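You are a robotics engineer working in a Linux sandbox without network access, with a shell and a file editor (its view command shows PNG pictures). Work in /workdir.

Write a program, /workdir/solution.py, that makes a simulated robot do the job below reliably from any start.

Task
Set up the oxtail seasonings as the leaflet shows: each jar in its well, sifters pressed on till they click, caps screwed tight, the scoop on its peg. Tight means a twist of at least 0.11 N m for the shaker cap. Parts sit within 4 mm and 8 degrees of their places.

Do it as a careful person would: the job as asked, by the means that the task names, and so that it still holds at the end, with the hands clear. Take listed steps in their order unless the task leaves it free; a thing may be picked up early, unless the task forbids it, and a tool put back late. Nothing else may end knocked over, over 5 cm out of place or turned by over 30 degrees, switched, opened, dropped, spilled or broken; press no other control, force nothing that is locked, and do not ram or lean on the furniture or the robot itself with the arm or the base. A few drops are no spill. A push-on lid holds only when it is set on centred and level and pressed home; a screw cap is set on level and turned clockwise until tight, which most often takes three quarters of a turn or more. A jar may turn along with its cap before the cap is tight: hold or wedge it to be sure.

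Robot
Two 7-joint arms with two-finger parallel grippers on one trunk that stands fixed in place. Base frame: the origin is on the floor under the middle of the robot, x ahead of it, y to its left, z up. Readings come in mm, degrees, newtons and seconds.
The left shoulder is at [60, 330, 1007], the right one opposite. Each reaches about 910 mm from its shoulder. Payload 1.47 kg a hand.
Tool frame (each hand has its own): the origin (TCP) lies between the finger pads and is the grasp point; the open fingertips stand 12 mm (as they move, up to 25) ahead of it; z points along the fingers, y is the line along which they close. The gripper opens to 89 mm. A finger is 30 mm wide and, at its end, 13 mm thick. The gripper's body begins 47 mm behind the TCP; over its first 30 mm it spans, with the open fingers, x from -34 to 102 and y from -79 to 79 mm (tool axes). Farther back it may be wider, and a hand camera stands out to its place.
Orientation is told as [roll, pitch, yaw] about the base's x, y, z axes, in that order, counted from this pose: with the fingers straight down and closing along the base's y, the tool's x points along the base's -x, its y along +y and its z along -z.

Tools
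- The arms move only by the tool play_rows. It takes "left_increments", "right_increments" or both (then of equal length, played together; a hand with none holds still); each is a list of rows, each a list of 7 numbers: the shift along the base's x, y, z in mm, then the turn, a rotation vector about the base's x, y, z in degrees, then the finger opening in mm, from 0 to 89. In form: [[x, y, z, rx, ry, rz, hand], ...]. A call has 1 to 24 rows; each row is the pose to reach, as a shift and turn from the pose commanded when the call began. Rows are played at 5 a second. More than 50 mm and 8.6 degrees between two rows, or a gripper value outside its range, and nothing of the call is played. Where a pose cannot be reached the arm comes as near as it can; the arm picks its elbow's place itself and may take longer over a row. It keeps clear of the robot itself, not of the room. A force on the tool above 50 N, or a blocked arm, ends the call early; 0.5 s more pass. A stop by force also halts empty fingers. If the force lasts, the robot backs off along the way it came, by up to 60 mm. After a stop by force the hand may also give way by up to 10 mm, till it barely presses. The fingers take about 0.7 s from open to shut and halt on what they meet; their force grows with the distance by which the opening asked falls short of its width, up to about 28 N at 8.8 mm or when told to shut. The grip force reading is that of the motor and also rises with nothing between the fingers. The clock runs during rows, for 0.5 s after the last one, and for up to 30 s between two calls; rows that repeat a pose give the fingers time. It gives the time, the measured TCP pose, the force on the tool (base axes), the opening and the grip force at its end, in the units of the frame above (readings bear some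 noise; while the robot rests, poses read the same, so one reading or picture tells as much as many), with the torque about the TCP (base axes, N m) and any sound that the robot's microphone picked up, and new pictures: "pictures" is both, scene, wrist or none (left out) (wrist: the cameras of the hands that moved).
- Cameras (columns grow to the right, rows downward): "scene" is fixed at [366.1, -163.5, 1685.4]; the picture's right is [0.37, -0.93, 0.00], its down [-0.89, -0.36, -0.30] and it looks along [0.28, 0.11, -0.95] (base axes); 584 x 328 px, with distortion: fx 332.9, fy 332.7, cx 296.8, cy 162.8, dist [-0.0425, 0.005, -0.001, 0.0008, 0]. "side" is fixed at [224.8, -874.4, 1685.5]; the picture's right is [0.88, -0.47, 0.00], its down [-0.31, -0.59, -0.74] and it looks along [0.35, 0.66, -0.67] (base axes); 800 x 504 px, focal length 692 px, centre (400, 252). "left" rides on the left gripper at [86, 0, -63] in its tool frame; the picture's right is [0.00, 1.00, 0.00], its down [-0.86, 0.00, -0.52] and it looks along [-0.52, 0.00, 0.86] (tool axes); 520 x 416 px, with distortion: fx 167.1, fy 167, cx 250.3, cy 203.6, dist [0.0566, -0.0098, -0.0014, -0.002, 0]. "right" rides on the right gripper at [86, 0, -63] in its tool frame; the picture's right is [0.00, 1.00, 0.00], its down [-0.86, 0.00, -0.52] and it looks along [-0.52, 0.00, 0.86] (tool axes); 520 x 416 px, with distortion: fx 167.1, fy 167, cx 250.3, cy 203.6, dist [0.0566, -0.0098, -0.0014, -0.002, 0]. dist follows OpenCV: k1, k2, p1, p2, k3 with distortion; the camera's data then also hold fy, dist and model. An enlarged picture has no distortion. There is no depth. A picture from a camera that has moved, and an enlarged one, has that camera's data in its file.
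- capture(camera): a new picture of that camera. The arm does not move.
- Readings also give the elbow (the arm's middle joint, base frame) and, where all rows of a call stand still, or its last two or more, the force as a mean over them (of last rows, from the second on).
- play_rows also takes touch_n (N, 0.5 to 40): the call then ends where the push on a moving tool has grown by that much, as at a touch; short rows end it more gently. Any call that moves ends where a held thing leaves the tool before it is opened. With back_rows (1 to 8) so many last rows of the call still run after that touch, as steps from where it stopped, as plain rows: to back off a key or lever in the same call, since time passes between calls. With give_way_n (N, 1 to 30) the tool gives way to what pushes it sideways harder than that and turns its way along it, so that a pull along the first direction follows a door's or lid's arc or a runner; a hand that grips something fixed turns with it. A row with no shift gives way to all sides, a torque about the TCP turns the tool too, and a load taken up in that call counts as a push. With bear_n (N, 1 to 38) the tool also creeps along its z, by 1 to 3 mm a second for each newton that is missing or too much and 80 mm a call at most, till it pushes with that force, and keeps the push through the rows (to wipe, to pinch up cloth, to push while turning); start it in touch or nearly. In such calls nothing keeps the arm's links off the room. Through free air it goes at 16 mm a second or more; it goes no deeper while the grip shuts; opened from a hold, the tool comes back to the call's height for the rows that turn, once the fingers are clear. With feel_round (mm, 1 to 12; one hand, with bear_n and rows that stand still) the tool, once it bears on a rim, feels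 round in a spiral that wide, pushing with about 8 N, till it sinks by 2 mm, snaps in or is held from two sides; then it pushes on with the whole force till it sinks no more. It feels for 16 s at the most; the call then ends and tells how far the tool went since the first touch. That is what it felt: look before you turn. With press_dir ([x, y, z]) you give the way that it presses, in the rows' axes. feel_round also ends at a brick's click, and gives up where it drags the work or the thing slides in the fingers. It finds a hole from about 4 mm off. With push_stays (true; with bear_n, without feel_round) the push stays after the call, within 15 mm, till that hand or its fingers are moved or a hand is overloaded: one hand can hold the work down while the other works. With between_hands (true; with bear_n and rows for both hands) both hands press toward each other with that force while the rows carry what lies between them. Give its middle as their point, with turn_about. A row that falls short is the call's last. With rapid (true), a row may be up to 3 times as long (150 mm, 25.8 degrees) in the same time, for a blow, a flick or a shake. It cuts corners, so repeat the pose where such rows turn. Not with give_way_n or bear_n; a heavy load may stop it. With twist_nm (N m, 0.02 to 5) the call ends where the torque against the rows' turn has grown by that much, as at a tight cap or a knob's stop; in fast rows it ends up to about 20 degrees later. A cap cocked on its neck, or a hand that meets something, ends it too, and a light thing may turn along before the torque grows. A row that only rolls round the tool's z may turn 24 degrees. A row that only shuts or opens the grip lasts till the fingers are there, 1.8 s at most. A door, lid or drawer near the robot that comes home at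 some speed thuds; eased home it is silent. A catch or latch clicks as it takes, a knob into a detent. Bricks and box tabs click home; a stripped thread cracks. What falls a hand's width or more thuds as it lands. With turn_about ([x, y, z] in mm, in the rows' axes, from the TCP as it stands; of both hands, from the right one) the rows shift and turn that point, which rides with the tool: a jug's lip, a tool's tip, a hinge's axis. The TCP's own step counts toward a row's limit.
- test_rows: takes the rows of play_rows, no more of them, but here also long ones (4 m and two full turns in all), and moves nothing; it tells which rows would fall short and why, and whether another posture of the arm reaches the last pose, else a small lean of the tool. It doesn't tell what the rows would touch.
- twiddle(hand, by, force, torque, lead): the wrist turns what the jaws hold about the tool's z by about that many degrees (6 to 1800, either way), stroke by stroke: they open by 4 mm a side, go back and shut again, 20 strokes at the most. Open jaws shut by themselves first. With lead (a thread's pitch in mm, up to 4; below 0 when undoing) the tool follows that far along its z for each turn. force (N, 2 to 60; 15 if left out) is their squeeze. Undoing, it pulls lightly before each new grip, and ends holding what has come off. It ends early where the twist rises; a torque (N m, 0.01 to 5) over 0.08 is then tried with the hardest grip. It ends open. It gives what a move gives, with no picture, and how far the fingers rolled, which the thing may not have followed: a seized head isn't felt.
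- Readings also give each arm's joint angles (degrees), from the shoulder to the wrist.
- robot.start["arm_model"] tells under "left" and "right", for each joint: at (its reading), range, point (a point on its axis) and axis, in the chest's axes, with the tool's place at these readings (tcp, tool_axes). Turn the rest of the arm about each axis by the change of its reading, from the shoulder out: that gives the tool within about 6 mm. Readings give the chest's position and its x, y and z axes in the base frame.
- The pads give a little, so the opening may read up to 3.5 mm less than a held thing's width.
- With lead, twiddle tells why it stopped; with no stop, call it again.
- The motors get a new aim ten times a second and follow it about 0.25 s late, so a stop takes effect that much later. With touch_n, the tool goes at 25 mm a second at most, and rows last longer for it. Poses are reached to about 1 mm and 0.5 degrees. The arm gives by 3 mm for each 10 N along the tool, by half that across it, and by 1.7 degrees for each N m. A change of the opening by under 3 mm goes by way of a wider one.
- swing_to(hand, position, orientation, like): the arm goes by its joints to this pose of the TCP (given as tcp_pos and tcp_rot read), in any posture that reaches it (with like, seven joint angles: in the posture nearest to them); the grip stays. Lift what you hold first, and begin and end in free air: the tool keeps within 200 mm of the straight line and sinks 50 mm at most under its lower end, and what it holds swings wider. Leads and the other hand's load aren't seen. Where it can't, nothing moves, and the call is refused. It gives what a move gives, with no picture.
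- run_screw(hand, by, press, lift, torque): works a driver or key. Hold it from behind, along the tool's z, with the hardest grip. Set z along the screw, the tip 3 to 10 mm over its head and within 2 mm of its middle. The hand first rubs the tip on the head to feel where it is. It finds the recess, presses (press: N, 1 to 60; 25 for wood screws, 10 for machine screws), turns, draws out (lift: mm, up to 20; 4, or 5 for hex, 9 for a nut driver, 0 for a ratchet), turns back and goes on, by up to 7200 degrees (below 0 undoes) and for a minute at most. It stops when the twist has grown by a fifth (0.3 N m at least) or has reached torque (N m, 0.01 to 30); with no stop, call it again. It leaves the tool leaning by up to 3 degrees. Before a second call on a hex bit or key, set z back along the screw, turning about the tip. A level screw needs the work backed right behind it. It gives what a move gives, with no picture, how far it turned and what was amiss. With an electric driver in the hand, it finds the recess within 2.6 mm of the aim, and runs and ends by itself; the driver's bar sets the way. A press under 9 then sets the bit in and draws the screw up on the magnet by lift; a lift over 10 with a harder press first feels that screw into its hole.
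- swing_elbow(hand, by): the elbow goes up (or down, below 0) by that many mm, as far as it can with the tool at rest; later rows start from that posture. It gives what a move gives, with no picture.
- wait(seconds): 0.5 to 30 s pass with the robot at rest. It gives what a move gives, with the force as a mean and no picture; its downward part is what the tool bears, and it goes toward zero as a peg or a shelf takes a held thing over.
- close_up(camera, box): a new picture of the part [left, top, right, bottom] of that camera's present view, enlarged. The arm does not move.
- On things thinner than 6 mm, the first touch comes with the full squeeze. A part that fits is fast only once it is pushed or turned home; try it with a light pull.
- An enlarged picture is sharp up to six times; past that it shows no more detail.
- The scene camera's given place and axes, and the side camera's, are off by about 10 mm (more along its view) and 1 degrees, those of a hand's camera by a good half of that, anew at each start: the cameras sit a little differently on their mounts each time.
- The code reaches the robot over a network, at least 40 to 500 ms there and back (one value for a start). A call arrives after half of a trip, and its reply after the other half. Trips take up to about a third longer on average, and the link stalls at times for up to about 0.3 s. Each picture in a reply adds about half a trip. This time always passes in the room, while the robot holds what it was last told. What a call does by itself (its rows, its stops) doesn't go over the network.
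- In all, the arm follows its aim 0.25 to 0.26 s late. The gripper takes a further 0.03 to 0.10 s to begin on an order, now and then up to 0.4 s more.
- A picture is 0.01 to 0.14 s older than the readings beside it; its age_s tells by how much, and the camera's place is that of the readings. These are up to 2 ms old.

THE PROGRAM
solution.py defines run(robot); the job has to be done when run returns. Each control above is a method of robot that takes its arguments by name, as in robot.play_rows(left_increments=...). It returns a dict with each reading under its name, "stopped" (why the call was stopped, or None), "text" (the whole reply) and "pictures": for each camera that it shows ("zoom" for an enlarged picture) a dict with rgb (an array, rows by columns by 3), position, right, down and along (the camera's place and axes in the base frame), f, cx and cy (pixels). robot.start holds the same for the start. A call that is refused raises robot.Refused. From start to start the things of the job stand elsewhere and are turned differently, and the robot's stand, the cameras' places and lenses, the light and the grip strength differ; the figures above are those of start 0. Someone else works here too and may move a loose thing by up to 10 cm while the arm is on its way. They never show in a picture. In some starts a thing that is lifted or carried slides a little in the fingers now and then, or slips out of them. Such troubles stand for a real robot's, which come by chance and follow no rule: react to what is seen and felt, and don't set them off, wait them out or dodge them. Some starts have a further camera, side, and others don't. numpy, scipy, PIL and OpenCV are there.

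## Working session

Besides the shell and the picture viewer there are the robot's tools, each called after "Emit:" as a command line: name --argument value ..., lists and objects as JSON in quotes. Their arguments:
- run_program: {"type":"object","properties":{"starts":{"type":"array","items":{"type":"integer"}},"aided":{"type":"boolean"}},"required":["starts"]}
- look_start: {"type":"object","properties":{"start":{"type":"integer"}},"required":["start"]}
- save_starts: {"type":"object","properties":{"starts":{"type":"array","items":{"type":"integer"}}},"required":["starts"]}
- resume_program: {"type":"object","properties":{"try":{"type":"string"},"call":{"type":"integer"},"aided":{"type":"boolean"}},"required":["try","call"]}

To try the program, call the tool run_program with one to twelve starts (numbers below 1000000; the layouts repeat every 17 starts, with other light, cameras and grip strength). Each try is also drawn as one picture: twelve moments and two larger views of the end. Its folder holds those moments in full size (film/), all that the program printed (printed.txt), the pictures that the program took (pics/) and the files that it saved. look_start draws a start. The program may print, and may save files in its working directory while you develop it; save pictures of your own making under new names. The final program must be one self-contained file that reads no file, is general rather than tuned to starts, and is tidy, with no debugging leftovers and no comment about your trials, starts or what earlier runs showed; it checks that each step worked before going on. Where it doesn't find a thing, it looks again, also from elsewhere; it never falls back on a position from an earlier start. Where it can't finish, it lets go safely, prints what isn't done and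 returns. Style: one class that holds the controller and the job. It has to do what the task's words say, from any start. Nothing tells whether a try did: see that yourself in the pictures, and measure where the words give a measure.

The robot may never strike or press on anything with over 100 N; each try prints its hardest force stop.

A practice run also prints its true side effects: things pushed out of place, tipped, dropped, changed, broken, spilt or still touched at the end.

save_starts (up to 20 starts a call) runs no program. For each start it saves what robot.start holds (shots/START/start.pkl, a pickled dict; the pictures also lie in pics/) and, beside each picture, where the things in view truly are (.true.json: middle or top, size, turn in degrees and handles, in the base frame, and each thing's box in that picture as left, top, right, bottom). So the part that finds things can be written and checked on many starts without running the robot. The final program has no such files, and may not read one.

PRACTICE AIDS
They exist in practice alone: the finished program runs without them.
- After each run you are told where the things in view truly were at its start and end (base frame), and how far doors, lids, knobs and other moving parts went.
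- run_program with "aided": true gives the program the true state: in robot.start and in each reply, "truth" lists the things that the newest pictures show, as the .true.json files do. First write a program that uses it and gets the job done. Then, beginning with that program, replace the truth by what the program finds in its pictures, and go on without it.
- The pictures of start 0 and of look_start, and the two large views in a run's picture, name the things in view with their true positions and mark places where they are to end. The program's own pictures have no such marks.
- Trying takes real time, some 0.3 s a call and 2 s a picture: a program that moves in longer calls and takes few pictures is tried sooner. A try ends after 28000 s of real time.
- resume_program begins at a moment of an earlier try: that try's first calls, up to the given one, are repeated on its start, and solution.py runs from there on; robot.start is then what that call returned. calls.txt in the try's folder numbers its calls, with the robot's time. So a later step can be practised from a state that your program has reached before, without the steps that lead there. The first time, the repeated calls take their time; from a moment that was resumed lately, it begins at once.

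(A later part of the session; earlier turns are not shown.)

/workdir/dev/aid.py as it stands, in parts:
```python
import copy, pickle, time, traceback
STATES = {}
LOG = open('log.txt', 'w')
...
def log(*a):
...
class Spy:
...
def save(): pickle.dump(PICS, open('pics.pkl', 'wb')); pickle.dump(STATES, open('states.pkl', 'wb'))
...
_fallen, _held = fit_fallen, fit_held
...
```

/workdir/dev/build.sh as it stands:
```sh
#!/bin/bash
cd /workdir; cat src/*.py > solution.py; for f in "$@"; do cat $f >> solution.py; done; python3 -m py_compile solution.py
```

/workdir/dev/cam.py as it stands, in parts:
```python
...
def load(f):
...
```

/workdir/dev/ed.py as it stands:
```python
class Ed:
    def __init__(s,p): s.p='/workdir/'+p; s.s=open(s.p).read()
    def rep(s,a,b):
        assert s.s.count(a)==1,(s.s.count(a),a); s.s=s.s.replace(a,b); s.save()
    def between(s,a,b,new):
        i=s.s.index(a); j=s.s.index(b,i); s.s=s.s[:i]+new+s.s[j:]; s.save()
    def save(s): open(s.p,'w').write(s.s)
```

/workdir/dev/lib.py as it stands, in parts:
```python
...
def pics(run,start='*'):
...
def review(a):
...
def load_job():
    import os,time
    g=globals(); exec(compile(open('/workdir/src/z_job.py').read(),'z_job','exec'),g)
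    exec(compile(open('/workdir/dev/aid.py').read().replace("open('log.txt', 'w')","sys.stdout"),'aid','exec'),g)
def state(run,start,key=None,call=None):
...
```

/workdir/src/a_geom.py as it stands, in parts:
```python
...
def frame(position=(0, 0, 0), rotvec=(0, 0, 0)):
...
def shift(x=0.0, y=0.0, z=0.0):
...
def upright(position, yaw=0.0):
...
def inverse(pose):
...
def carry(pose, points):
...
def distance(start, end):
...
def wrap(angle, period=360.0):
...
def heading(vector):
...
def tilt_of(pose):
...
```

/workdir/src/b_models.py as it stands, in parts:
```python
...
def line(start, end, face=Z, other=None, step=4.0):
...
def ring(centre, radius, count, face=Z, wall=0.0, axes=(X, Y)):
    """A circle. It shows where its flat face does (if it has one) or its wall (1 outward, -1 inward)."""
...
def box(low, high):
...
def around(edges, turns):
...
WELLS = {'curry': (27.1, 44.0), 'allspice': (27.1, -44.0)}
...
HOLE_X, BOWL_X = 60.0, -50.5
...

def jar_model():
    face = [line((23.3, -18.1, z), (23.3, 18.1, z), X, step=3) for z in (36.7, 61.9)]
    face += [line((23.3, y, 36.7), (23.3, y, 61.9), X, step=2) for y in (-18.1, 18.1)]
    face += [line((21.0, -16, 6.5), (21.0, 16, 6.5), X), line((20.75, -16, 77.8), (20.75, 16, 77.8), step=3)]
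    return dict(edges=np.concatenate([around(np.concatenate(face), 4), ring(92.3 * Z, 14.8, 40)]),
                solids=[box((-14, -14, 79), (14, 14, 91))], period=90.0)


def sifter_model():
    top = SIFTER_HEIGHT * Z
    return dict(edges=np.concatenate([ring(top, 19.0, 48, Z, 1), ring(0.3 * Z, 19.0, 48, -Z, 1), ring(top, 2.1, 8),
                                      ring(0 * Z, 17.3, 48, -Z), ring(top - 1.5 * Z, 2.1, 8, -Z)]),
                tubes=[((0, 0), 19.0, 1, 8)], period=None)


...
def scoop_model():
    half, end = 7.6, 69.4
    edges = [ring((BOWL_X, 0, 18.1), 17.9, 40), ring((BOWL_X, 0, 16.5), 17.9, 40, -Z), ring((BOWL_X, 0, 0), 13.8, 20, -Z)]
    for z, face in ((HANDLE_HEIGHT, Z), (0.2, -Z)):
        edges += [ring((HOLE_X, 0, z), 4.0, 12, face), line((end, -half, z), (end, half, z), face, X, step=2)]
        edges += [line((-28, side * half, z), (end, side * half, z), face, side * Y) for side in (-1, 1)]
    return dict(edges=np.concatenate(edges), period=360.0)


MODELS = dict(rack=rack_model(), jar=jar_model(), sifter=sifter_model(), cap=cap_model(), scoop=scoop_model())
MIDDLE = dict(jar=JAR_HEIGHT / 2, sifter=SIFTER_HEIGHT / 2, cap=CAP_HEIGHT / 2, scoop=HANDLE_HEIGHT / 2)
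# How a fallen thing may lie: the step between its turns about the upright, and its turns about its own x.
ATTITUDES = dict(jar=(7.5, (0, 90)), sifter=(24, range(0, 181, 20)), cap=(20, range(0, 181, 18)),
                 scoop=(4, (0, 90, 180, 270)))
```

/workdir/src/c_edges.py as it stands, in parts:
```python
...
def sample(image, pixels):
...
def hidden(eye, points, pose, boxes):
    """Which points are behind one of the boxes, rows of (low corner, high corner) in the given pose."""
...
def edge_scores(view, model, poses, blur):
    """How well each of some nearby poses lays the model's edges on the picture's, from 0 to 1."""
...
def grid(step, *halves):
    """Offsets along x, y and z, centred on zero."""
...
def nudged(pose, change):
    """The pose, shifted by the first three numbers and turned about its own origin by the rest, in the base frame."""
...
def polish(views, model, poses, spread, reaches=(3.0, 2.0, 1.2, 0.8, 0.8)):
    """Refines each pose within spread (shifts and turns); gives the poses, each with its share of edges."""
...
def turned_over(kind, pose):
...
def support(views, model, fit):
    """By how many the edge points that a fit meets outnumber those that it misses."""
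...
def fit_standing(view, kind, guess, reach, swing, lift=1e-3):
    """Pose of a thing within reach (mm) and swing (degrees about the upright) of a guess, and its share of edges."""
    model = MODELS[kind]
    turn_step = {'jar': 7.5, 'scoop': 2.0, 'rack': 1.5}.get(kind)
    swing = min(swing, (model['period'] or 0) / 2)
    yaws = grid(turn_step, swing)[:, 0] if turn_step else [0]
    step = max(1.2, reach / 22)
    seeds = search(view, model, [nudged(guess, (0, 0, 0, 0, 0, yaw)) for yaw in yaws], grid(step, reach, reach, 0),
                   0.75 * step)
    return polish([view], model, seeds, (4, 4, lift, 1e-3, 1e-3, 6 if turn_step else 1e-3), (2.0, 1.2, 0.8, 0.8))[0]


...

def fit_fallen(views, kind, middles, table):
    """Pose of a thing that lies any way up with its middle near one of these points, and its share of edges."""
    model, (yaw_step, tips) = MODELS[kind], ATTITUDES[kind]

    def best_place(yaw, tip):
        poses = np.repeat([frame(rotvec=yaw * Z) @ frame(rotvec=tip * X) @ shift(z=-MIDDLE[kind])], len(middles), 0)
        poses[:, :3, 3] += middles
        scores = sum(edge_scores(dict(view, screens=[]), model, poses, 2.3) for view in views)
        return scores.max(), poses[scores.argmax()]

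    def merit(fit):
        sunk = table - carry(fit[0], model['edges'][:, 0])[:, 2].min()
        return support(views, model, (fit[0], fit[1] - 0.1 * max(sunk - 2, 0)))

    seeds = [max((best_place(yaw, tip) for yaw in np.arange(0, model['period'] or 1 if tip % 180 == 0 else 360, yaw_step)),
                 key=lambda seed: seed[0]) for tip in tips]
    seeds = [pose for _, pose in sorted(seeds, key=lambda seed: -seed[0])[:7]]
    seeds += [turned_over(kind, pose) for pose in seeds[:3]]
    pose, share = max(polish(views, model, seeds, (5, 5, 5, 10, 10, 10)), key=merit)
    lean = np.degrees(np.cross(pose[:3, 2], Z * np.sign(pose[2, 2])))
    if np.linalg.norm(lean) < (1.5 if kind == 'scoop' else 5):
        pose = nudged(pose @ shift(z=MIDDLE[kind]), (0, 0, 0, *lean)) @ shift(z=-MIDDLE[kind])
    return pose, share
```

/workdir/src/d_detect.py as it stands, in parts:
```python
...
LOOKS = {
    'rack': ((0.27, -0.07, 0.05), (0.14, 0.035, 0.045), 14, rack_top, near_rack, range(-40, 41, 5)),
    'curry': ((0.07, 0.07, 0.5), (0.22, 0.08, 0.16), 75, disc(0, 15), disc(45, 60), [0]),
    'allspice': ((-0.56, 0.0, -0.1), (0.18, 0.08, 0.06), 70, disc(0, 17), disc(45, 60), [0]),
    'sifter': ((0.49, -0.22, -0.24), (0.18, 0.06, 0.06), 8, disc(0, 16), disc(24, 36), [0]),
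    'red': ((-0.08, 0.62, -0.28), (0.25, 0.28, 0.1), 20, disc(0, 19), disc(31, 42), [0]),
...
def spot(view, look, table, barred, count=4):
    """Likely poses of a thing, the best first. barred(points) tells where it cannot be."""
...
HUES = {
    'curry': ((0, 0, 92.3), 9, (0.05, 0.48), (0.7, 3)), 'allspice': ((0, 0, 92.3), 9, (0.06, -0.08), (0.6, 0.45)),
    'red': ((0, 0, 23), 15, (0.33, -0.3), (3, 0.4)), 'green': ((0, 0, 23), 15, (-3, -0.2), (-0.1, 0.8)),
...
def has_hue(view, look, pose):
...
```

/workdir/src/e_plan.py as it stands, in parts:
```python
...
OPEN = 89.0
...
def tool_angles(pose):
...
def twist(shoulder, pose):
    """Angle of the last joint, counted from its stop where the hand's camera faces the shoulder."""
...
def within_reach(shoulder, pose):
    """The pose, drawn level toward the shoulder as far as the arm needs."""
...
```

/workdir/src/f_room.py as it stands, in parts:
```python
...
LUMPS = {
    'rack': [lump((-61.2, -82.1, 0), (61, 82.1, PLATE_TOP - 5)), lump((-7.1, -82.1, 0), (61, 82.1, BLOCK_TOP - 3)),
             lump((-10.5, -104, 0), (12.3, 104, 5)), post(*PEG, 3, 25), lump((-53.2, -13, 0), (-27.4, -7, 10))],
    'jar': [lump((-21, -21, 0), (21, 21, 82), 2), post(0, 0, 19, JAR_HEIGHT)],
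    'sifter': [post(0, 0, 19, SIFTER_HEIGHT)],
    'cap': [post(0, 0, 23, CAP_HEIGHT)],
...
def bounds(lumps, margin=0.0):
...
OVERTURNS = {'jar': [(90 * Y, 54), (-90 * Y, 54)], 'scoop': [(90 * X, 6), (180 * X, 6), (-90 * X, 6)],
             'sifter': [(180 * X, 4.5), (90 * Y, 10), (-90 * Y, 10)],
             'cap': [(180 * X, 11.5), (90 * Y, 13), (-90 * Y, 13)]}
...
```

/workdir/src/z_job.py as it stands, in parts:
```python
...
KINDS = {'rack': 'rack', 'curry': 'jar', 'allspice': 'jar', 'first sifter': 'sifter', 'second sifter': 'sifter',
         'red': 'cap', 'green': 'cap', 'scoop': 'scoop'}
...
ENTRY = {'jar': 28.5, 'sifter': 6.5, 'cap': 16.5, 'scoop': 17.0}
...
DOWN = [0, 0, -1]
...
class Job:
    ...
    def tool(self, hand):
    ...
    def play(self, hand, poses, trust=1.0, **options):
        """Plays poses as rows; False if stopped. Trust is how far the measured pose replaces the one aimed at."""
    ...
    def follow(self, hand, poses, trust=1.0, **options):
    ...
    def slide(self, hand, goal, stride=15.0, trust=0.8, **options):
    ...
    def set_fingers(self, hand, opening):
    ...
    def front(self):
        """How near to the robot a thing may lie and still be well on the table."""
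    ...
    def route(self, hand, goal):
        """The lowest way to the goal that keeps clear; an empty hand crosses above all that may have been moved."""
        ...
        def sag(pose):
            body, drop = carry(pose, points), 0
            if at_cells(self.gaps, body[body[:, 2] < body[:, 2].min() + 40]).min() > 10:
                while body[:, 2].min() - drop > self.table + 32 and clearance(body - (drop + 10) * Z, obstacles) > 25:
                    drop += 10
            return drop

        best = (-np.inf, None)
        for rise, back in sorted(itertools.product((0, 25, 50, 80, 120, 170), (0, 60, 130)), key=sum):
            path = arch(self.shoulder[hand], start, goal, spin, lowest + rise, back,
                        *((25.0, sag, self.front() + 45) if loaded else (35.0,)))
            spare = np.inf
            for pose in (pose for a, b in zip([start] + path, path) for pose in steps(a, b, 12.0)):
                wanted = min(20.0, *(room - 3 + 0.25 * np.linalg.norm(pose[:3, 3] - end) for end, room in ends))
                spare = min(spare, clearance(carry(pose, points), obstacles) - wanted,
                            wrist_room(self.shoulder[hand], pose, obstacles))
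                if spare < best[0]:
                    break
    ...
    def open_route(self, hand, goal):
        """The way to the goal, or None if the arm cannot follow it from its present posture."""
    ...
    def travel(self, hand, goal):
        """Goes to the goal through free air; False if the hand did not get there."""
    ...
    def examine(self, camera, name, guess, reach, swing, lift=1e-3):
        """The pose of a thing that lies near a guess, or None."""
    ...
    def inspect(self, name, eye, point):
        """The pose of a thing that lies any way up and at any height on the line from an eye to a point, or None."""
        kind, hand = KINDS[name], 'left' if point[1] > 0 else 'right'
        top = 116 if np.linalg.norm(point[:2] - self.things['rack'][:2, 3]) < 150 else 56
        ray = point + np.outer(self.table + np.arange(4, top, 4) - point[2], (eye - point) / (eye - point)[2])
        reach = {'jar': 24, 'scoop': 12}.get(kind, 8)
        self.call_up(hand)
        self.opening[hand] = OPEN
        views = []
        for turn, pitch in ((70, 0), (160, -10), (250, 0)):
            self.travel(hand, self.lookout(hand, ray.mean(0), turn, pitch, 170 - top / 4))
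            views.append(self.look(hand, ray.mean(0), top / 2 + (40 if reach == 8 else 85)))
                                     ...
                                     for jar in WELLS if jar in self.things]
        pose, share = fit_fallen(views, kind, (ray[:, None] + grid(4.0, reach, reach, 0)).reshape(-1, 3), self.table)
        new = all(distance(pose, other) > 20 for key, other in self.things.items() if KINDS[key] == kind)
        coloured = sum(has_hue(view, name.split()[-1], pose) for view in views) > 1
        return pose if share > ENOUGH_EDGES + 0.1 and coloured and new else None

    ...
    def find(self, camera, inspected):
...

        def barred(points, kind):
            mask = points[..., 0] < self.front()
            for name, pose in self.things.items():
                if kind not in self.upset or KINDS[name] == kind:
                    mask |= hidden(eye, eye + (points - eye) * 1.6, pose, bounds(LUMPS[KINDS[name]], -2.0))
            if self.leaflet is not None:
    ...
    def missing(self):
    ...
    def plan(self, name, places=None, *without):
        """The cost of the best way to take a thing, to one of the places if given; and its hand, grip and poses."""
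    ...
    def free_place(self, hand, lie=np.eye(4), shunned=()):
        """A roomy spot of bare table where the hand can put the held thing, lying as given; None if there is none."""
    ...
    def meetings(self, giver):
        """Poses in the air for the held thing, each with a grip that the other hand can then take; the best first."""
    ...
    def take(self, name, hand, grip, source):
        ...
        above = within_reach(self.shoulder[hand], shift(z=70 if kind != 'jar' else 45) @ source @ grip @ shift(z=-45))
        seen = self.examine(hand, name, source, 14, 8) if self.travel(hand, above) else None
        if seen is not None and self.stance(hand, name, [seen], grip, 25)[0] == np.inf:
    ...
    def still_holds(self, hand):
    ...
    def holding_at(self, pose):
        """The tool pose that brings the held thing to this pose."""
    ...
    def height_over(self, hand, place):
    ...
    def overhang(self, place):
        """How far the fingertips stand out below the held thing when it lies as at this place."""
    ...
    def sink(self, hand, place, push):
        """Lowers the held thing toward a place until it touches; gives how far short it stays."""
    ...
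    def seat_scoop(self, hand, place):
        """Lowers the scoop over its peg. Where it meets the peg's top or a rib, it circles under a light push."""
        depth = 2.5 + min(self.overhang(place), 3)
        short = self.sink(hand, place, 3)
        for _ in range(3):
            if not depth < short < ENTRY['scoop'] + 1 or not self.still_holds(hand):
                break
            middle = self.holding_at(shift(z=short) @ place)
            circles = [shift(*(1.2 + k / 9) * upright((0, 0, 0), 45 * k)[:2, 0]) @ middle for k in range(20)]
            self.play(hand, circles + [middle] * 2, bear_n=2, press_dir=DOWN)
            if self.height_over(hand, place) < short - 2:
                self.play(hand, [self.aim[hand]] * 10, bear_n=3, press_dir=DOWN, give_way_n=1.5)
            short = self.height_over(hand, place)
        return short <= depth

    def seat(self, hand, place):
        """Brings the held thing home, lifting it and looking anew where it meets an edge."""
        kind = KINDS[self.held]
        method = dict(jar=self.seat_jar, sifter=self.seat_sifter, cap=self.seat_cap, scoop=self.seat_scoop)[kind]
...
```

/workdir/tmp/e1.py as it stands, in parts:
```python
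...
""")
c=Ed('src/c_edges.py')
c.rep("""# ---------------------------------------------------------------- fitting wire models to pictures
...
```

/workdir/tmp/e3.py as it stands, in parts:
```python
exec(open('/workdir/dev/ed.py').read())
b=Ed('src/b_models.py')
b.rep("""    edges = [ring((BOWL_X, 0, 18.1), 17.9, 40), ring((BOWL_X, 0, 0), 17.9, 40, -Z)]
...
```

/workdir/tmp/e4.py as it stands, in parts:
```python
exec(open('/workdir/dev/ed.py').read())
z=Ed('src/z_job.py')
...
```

View /workdir/tmp/a.png

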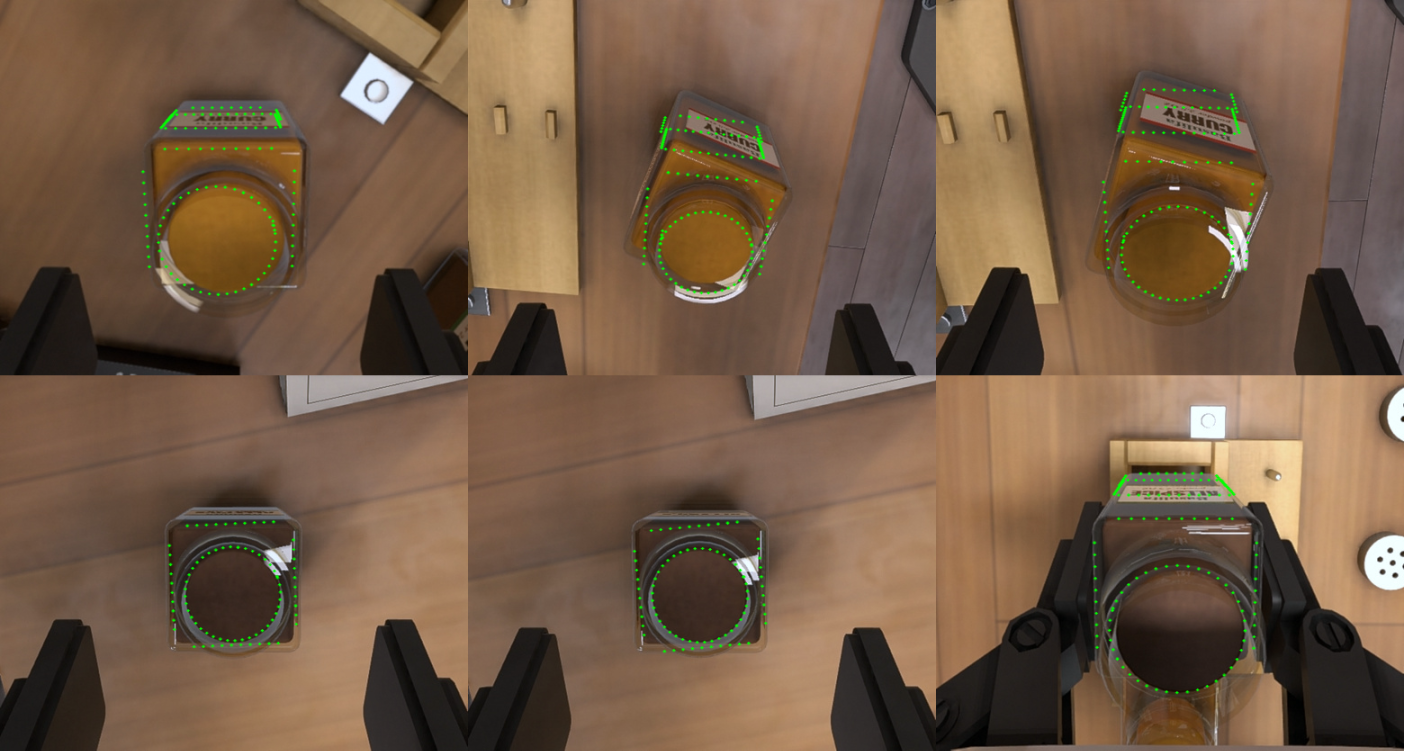

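```bash
cd /workdir; cat > tmp/e5.py <<'EOF'
exec(open('/workdir/dev/ed.py').read())
b=Ed('src/b_models.py')
b.between('def jar_model():','def sifter_model():','''def jar_label():
    edges = [line((23.3, -18.1, z), (23.3, 18.1, z), X, step=3) for z in (36.7, 61.9)]
    return edges + [line((23.3, y, 36.7), (23.3, y, 61.9), X, step=2) for y in (-18.1, 18.1)]


def jar_model():
    face = jar_label() + [line((21.0, -16, 6.5), (21.0, 16, 6.5), X),
                          line((20.75, -16, 77.8), (20.75, 16, 77.8), step=3)]
    return dict(edges=np.concatenate([around(np.concatenate(face), 4), ring(92.3 * Z, 14.8, 40)]),
                solids=[box((-14, -14, 79), (14, 14, 91))], period=90.0)


def fallen_jar_model():
    """A jar with the whole outline of its powder, which tells its neck from its foot."""
    face = jar_label() + [line((21.0, -16, 6.5), (21.0, 16, 6.5), X, -Z), line((20.5, 20.5, 8), (20.5, 20.5, 34), X, Y),
                          line((20.75, -16, 77.8), (20.75, 16, 77.8), Z, X, step=3)]
    return dict(edges=np.concatenate([around(np.concatenate(face), 4), ring(92.3 * Z, 14.8, 40, Z, 1)]),
                solids=[box((-14, -14, 79), (14, 14, 91)), box((-19, -19, 8), (19, 19, 76))],
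                tubes=[((0, 0), 14.8, 80, 92)], period=90.0)


''')
b.rep('''    edges = [ring((BOWL_X, 0, 18.1), 17.9, 40), ring((BOWL_X, 0, 16.5), 17.9, 40, -Z), ring((BOWL_X, 0, 0), 13.8, 20, -Z)]
''','''    edges = [ring((BOWL_X, 0, 18.1), 17.9, 40), ring((BOWL_X, 0, 16.5), 17.9, 40, -Z),
             ring((BOWL_X, 0, 0), 13.8, 20, -Z)]
''')
b.rep('''MIDDLE = dict(''','''FALLEN_MODELS = dict(MODELS, jar=fallen_jar_model())
MIDDLE = dict(''')
b.rep('''# How a fallen thing may lie: the step between its turns about the upright, and its turns about its own x.
ATTITUDES = dict(jar=(7.5, (0, 90)), sifter=(24, range(0, 181, 20)), cap=(20, range(0, 181, 18)),
''','''# How a fallen thing may lie: the step between its turns about the upright, and its turns about its own x.
ATTITUDES = dict(jar=(7.5, (0, 70, 90)), sifter=(24, range(0, 181, 20)), cap=(20, range(0, 181, 18)),
''')
c=Ed('src/c_edges.py')
c.rep('''    return polish([view], model, seeds, (4, 4, lift, 1e-3, 1e-3, 6 if turn_step else 1e-3), (2.0, 1.2, 0.8, 0.8))[0]
''','''    spread = (4, 4, lift, 1e-3, 1e-3, 6 if turn_step else 1e-3)
    return polish([view], model, seeds + [guess], spread, (2.0, 1.2, 0.8, 0.8))[0]
''')
c.between('def fit_fallen(','    lean = np.degrees','''def fit_fallen(views, kind, middles, step, table):
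    """Pose of a thing that lies any way up with its middle near one of these points, and its share of edges."""
    model, (yaw_step, tips) = FALLEN_MODELS[kind], ATTITUDES[kind]

    def best_place(yaw, tip):
        poses = np.repeat([frame(rotvec=yaw * Z) @ frame(rotvec=tip * X) @ shift(z=-MIDDLE[kind])], len(middles), 0)
        poses[:, :3, 3] += middles
        scores = sum(edge_scores(dict(view, screens=[]), model, poses, 0.58 * step) for view in views)
        return scores.max(), poses[scores.argmax()]

    def best_turn(tip):
        span = (model['period'] or yaw_step) if tip % 180 == 0 else 360
        return max((best_place(yaw, tip) for yaw in np.arange(0, span, yaw_step)), key=lambda seed: seed[0])

    def merit(fit):
        sunk = table - carry(fit[0], model['edges'][:, 0])[:, 2].min()
        return support(views, model, (fit[0], fit[1] - 0.1 * max(sunk - 2, 0)))

    seeds = [pose for _, pose in sorted(map(best_turn, tips), key=lambda seed: -seed[0])[:7]]
    seeds += [turned_over(kind, pose) for pose in seeds[:3]]
    if kind == 'jar':
        seeds = [pose @ shift(z=along) for pose in seeds for along in (0, -3, 3)]
    pose, share = max(polish(views, model, seeds, (5, 5, 5, 10, 10, 10)), key=merit)
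''')
d=Ed('src/d_detect.py')
d.rep("'curry': ((0, 0, 92.3), 9, (0.05, 0.48), (0.7, 3)), 'allspice': ((0, 0, 92.3), 9, (0.06, -0.08), (0.6, 0.45)),","'curry': ((0, 0, 88), 8, (0.05, 0.48), (0.7, 3)), 'allspice': ((0, 0, 88), 8, (0.06, -0.08), (0.6, 0.45)),")
z=Ed('src/z_job.py')
z.rep('''        ray = point + np.outer(self.table + np.arange(4, top, 4) - point[2], (eye - point) / (eye - point)[2])
        reach = {'jar': 24, 'scoop': 12}.get(kind, 8)
''','''        lowest, step, reach = {'jar': (22, 6.0, 42), 'scoop': (4, 4.0, 12)}.get(kind, (4, 4.0, 8))
        ray = point + np.outer(self.table + np.arange(lowest, top, step) - point[2], (eye - point) / (eye - point)[2])
''')
z.rep('''        pose, share = fit_fallen(views, kind, (ray[:, None] + grid(4.0, reach, reach, 0)).reshape(-1, 3), self.table)
''','''        middles = (ray[:, None] + grid(step, reach, reach, 0)).reshape(-1, 3)
        pose, share = fit_fallen(views, kind, middles, step, self.table)
''')
z.rep("seen = self.examine(hand, name, source, 14, 8) if self.travel(hand, above) else None","swing = 30 if kind == 'jar' else 8\n        seen = self.examine(hand, name, source, 14, swing) if self.travel(hand, above) else None")
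z.between('''        depth = 2.5 + min(self.overhang(place), 3)''','''    def seat(self''','''        short = self.sink(hand, place, 3)
        for _ in range(3):
            if not 3.8 < short < ENTRY['scoop'] + 1 or not self.still_holds(hand):
                break
            middle = self.holding_at(shift(z=short) @ place)
            circles = [shift(*(1.2 + k / 9) * upright((0, 0, 0), 45 * k)[:2, 0]) @ middle for k in range(20)]
            self.play(hand, circles + [middle] * 2, bear_n=2, press_dir=DOWN)
            if self.height_over(hand, place) < short - 2:
                self.play(hand, [self.aim[hand]] * 10, bear_n=3, press_dir=DOWN, give_way_n=1.5)
            before, short = short, self.height_over(hand, place)
            if before < 8:
                break
        return short < 8

''')
z.rep('''        for rise, back in sorted(itertools.product((0, 25, 50, 80, 120, 170), (0, 60, 130)), key=sum):
''','''        detours = itertools.product((0, 25, 50, 80, 120, 170), (0, 60, 130, 190) if loaded else (0, 60, 130))
        for rise, back in sorted(detours, key=lambda detour: (5 if loaded else 1) * detour[0] + detour[1]):
''')
EOF
python3 tmp/e5.py; cat > dev/ev_inspect.py <<'EOF'
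"""ev_inspect.py RUN START KIND : replays the logged inspections offline"""
exec(open('/workdir/dev/lib.py').read()); load_job()
import re,time
from multiprocessing import Pool
fit_fallen=_fallen
def one(c):
    global fit_fallen
    run,st,call,p,old=c
    j,a=state(run,st,'inspect',call); A=pics(run,st); V=[review(A[i]) for i in (p-2,p-1,p)]; it=iter(V); got=[]
    j.look=lambda *x: next(it); j.travel=lambda *x: True; j.call_up=lambda *x: None
    def spy(*x): got.append(_fallen(*x)); return got[0]
    fit_fallen=spy; t=time.time(); out=j.inspect(*a); pose,share=got[0]; k=KINDS[a[0]]
    return f"{st} p{p} {a[0]} old {old} -> {share:.2f} {carry(pose,MIDDLE[k]*Z).round(1)} tilt {tilt_of(pose):.0f} axis {heading(pose[:3,2]):.0f} hue {[int(has_hue(v,a[0].split()[-1],pose)) for v in V]} {'OK' if out is not None else 'no'} {time.time()-t:.0f}s"
C=[]
for spec in sys.argv[2:]:
    run,st,n=spec.split(':'); L=open(glob.glob(f'/workdir/runs/{run}_start{st}/log.txt')[0]).read()
    C+=[(run,st,int(m[1]),int(m[2]),m[4]) for m in re.finditer(r'>inspect .* @(\d+)\n(?:  [.!].*\n)*  p(\d+) fallen (\w+) (.*?) *\n',L) if m[3]==sys.argv[1]][:int(n)]
for r in Pool(2).imap(one,C): print(r,flush=True)
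EOF
time timeout 570 python3 dev/ev_inspect.py jar 033:126:6 033:130:8 033:135:5
```

```text
126 p38 allspice old 0.54 [747.5,155.9,785.5] tilt 90 -> 0.79 [743.9 145.7 763.4] tilt 90 axis 83 hue [1, 1, 1] OK 51s
126 p41 allspice old 0.72 [743.6,142.7,763.7] tilt 93 -> 0.86 [744.1 146.  763.1] tilt 90 axis 84 hue [1, 1, 1] OK 51s
126 p52 allspice old 0.59 [747.4,155.4,783.4] tilt 93 -> 0.79 [743.8 146.1 763.4] tilt 90 axis 83 hue [1, 1, 1] OK 50s
126 p55 allspice old 0.81 [743.7,143.5,762.9] tilt 90 -> 0.86 [744.  146.  762.8] tilt 90 axis 84 hue [1, 1, 1] OK 53s
126 p69 allspice old 0.94 [615.0,137.3,763.1] tilt 90 -> 0.85 [613.9 135.3 763.1] tilt 90 axis -121 hue [1, 1, 1] OK 46s
126 p80 allspice old 0.94 [614.8,137.1,763.1] tilt 91 -> 0.84 [613.8 135.3 763.1] tilt 90 axis -120 hue [1, 1, 1] OK 46s
130 p30 curry old 0.47 [720.3,151.6,803.8] tilt 88 -> 0.64 [720.2 123.1 799.9] tilt 91 axis -90 hue [1, 1, 1] OK 115s
130 p33 curry old 0.50 [720.9,113.5,795.5] tilt 0 -> 0.86 [721.2 123.  798.9] tilt 96 axis -89 hue [1, 1, 0] OK 111s
130 p36 allspice old 0.72 [555.7,42.7,789.9] tilt 0 -> 0.74 [556.   43.  785.3] tilt 180 axis 99 hue [1, 1, 1] OK 95s
130 p40 curry old 0.48 [725.4,116.4,812.1] tilt 180 -> 0.76 [720.9 123.2 799.1] tilt 96 axis -90 hue [1, 1, 1] OK 100s
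130 p43 curry old 0.29 [725.4,13.8,772.4] tilt 171 -> 0.32 [718.8  14.3 783.1] tilt 87 axis 2 hue [0, 0, 0] no 123s
130 p47 curry old 0.44 [722.5,151.2,811.9] tilt 171 -> 0.71 [720.6 120.8 799.9] tilt 91 axis -89 hue [1, 1, 1] OK 114s
real	9m30.023s
user	0m0.840s
sys	0m0.077s
```

```bash
cd /workdir; cat > tmp/e6.py <<'EOF'
exec(open('/workdir/dev/ed.py').read())
b=Ed('src/b_models.py')
b.rep('jar=(7.5, (0, 70, 90))','jar=(7.5, (0, 90))')
c=Ed('src/c_edges.py')
c.rep('''    seeds += [turned_over(kind, pose) for pose in seeds[:3]]
    if kind == 'jar':
        seeds = [pose @ shift(z=along) for pose in seeds for along in (0, -3, 3)]
''','''    if kind == 'jar':
        standing, lying = sorted(seeds, key=tilt_of)
        seeds = [standing] + [pose @ shift(z=z) for pose in (lying, turned_over(kind, lying)) for z in (-3, 0, 3)]
    else:
        seeds += [turned_over(kind, pose) for pose in seeds[:3]]
''')
z=Ed('src/z_job.py')
z.rep('''        def barred(points, kind):
            mask = points[..., 0] < self.front()
            for name, pose in self.things.items():
                if kind not in self.upset or KINDS[name] == kind:
''','''        def barred(points, look):
            mask = points[..., 0] < self.front()
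            for name, pose in self.things.items():
                if look not in self.upset or KINDS[name] == KINDS[name] and look_of(name) == look:
''')
EOF
grep -n "upset\|split()" src/z_job.py
```

```text
40:        self.upset = set()
227:        return pose if share > ENOUGH_EDGES and has_hue(view, name.split()[-1], pose) else None
246:        coloured = sum(has_hue(view, name.split()[-1], pose) for view in views) > 1
335:                if kind not in self.upset or KINDS[name] == kind:
342:        for name in sorted(self.missing(), key=lambda name: KINDS[name] in self.upset):
343:            kind, look = KINDS[name], name.split()[-1]
345:            if kind in self.upset:
349:                if kind in self.upset:
356:                if kind in self.upset:
377:            self.upset |= {KINDS[name] for name in self.missing()}
383:        self.upset.add(KINDS[name])
```

```bash
cd /workdir; python3 - <<'EOF'
s=open('tmp/e6.py').read()
s=s[:s.index("z=Ed('src/z_job.py')")]+'''z=Ed('src/z_job.py')
z.rep("SEARCH_ORDER = (","LOOK_OF = {name: name.split()[-1] for name in KINDS}\\nSEARCH_ORDER = (")
z.rep("has_hue(view, name.split()[-1], pose) else None","has_hue(view, LOOK_OF[name], pose) else None")
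z.rep("sum(has_hue(view, name.split()[-1], pose) for","sum(has_hue(view, LOOK_OF[name], pose) for")
z.between("        def barred(points, kind):","        return overview\\n","""        def barred(points, name):
            mask = points[..., 0] < self.front()
            for other, pose in self.things.items():
                if LOOK_OF[name] not in self.upset or KINDS[other] == KINDS[name]:
                    mask |= hidden(eye, eye + (points - eye) * 1.6, pose, bounds(LUMPS[KINDS[other]], -2.0))
            if self.leaflet is not None:
                behind = carry(inverse(self.leaflet), points)
                mask |= (behind[..., 0] > 0) & (np.abs(behind[..., 1]) < 240)
            return mask

        for name in sorted(self.missing(), key=lambda name: LOOK_OF[name] in self.upset):
            look = LOOK_OF[name]
            guesses = spot(overview, look, self.table, functools.partial(barred, name=name))
            if look in self.upset:
                guesses = [guess for guess in guesses
                           if all(distance(guess, other) > 20 for key, other in inspected if key == look)][:2]
            for guess in guesses:
                if look in self.upset:
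                    pose = self.inspect(name, eye, carry(guess, LOOKS[look][2] * Z))
                else:
                    pose = self.examine(camera, name, guess, *((24, 45) if KINDS[name] == 'jar' else (12, 10)))
                if pose is not None:
                    self.things[name] = pose
                    break
                if look in self.upset:
                    inspected.append((look, guess))
""")
z.rep("self.upset |= {KINDS[name] for","self.upset |= {LOOK_OF[name] for")
z.rep("self.upset.add(KINDS[name])","self.upset.add(LOOK_OF[name])")
f=Ed('src/f_room.py')
f.rep("""    if tilt > 30:
        found += [(cost + 3, frame(MIDDLE[kind] * Z, turn) @ shift(z=-depth) @ grip)
                  for turn, depth in OVERTURNS[kind] for cost, grip in found]
    elif kind == 'scoop':
""","""    if tilt > 30:
        found += [(cost + 3, frame(MIDDLE[kind] * Z, turn) @ shift(z=-depth) @ grip)
                  for turn, depth in OVERTURNS[kind] for cost, grip in found]
        if kind == 'jar':
            # It is stood up most easily with the fingers pointing toward its foot and the camera on that side.
            found = [(cost + 20 * (grip[2, 2] > -0.6) + 20 * (grip[2, 0] > 0.3), grip) for cost, grip in found]
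    elif kind == 'scoop':
""")
'''
exec(s)
EOF
cat > tmp/t.py <<'EOF'
exec(open('/workdir/dev/lib.py').read()); load_job()
import time
for st,call,name,mid,ax,tilt in (('126',139,'allspice',(744,146,763),84,90),('126',221,'allspice',(614,135,763),-120,90),('130',250,'curry',(721,123,799),-90,96),('126',139,'allspice',(640,200,763),0,90),('126',139,'allspice',(640,200,763),180,90),('126',139,'allspice',(780,200,763),20,90)):
    j,a=state('033',st,'put_aside',call); j.things[name]=frame(mid,(ax+90)*Z)@frame(rotvec=tilt*X)@shift(z=-50.5); t=time.time()
    c,p=j.plan(name)
    if p is None: print(st,'no plan'); continue
    hand,grip,src,_=p; print(st,round(c),hand,tool_angles(src@grip),grip[2,:3],f'{time.time()-t:.0f}s')
    del j.things[name]; j.held=name; j.in_hand=inverse(grip); q=j.free_place(hand)
    print('    ',(q[:3,3],tool_angles(q@grip),twist(j.shoulder[hand],q@grip)) if q is not None else ('meetings',len(j.meetings(hand))),f'{time.time()-t:.0f}s')
for st,call in (('135',86),('126',107),('130',65)):
    S=pickle.load(open(f'runs/033_start{st}/states.pkl','rb')); k=[k for k in S if k[0]=='hover' and abs(k[1]-call)<4][0]
    j,(hand,place,h)=state('033',st,'hover',k[1]); j.spin_to=lambda hand,goal: wrap(tool_angles(goal)[0]-tool_angles(j.aim[hand])[0])
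    t=time.time(); path=j.route(hand,within_reach(j.shoulder[hand], j.holding_at(shift(z=h+22)@place)))
    print(st,f'{time.time()-t:.1f}s',[(p@j.in_hand)[:3,3].round().astype(int).tolist() for p in path[::2]])
EOF
python3 tmp/t.py
```

```text
126 26 left [ 84. -40.  -0.] [-0.77  0.   -0.64] 0s
     (array([560. , 100. , 739.7]), array([-90.,  50.,   0.]), np.float64(266.8832719997645)) 7s
126 22 left [-120.  -40.   -0.] [-0.77  0.   -0.64] 0s
     (array([560. , 100. , 739.7]), array([-90.,  50.,   0.]), np.float64(266.8832719997645)) 7s
130 33 left [-90.   4.  -0.] [-0.98  0.    0.17] 0s
     ('meetings', 64) 6s
126 34 left [-0.  0. -0.] [-1.  0. -0.] 0s
     ('meetings', 59) 6s
126 22 left [180. -40.  -0.] [-0.77  0.   -0.64] 0s
     (array([560. , 100. , 739.7]), array([-90.,  50.,   0.]), np.float64(266.8832719997645)) 6s
126 35 left [20. 10. -0.] [-0.98  0.    0.17] 0s
     ('meetings', 64) 6s
135 0.8s [[753, 141, 770], [701, 141, 781], [649, 141, 792], [638, 101, 792], [628, 60, 772], [617, 19, 772], [607, -22, 772], [597, -63, 772], [591, -83, 802], [643, -83, 802], [695, -83, 802]]
126 0.8s [[711, 172, 765], [659, 172, 765], [607, 172, 765], [604, 125, 762], [601, 79, 762], [599, 32, 782], [596, -14, 782], [593, -61, 792], [617, -84, 802], [669, -84, 802], [721, -84, 802]]
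130 0.2s [[726, 289, 762], [725, 243, 762], [724, 196, 772], [723, 173, 802], [722, 127, 802]]
```

```bash
cd /workdir; python3 - <<'EOF'
exec(open('/workdir/dev/ed.py').read())
f=Ed('src/f_room.py')
f.rep("found = [(cost + 20 * (grip[2, 2] > -0.6) + 20 * (grip[2, 0] > 0.3), grip) for cost, grip in found]",
"found = [(cost + np.clip(70 * (grip[2, 2] + 0.76), 0, 25) + 20 * (grip[2, 0] > 0.3), grip)\n                     for cost, grip in found]")
EOF
cat > dev/drop3.py <<'EOF'


import random
class Topple(Aid):
    """Practice only: tips each jar over once on its way, lets the real program recover, and ends after the jars."""
    chosen = None
    def hover(self, hand, place, height):
        if self.chosen is None:
            random.seed(int(abs(self.things['rack'][1, 3]) * 1000) + SEED)
            self.chosen = set(random.sample(list(WELLS), COUNT))
        if self.held in self.chosen and height > 8:
            self.chosen.discard(self.held)
            goal = within_reach(self.shoulder[hand], self.holding_at(shift(z=height + 22) @ place))
            path = self.open_route(hand, goal)
            k = random.randrange(len(path) // 4, len(path))
            self.follow(hand, path[:k + 1])
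            a = random.uniform(0, 6.28)
            self.slide(hand, shift(z=15) @ nudged(self.aim[hand], (0, 0, 0, 28 * np.cos(a), 28 * np.sin(a), 0)))
            log('DROP', self.held, 'from', np.round(carry(inverse(self.things['rack']), (self.tool(hand) @ self.in_hand)[:3, 3])).tolist())
            self.set_fingers(hand, OPEN)
            self.slide(hand, shift(z=70) @ self.aim[hand], trust=1.0)
            self.set_fingers(hand, 0)
            return self.still_holds(hand) and False
        return super().hover(hand, place, height)
    def put(self, name, jar=None):
        return KINDS[name] == 'jar' and super().put(name, jar)
    def clear_the_way(self):
        return list(WELLS)[::random.choice((1, -1))]
SEED, COUNT = 0, 2
def run(robot):
    try: Topple(Spy(robot)).run()
    finally: save()
EOF
sed -i 's/self.n > 1100 or out.get(.time., 0) > 2600/self.n > CUT[0] or out.get("time", 0) > CUT[1]/; s/^STATES = {}/STATES = {}\nCUT = [800, 1900]/' dev/aid.py; echo "CUT[:] = 380, 1000" >> dev/drop3.py; dev/build.sh dev/aid.py dev/drop3.py
```

```text
(no output)
```

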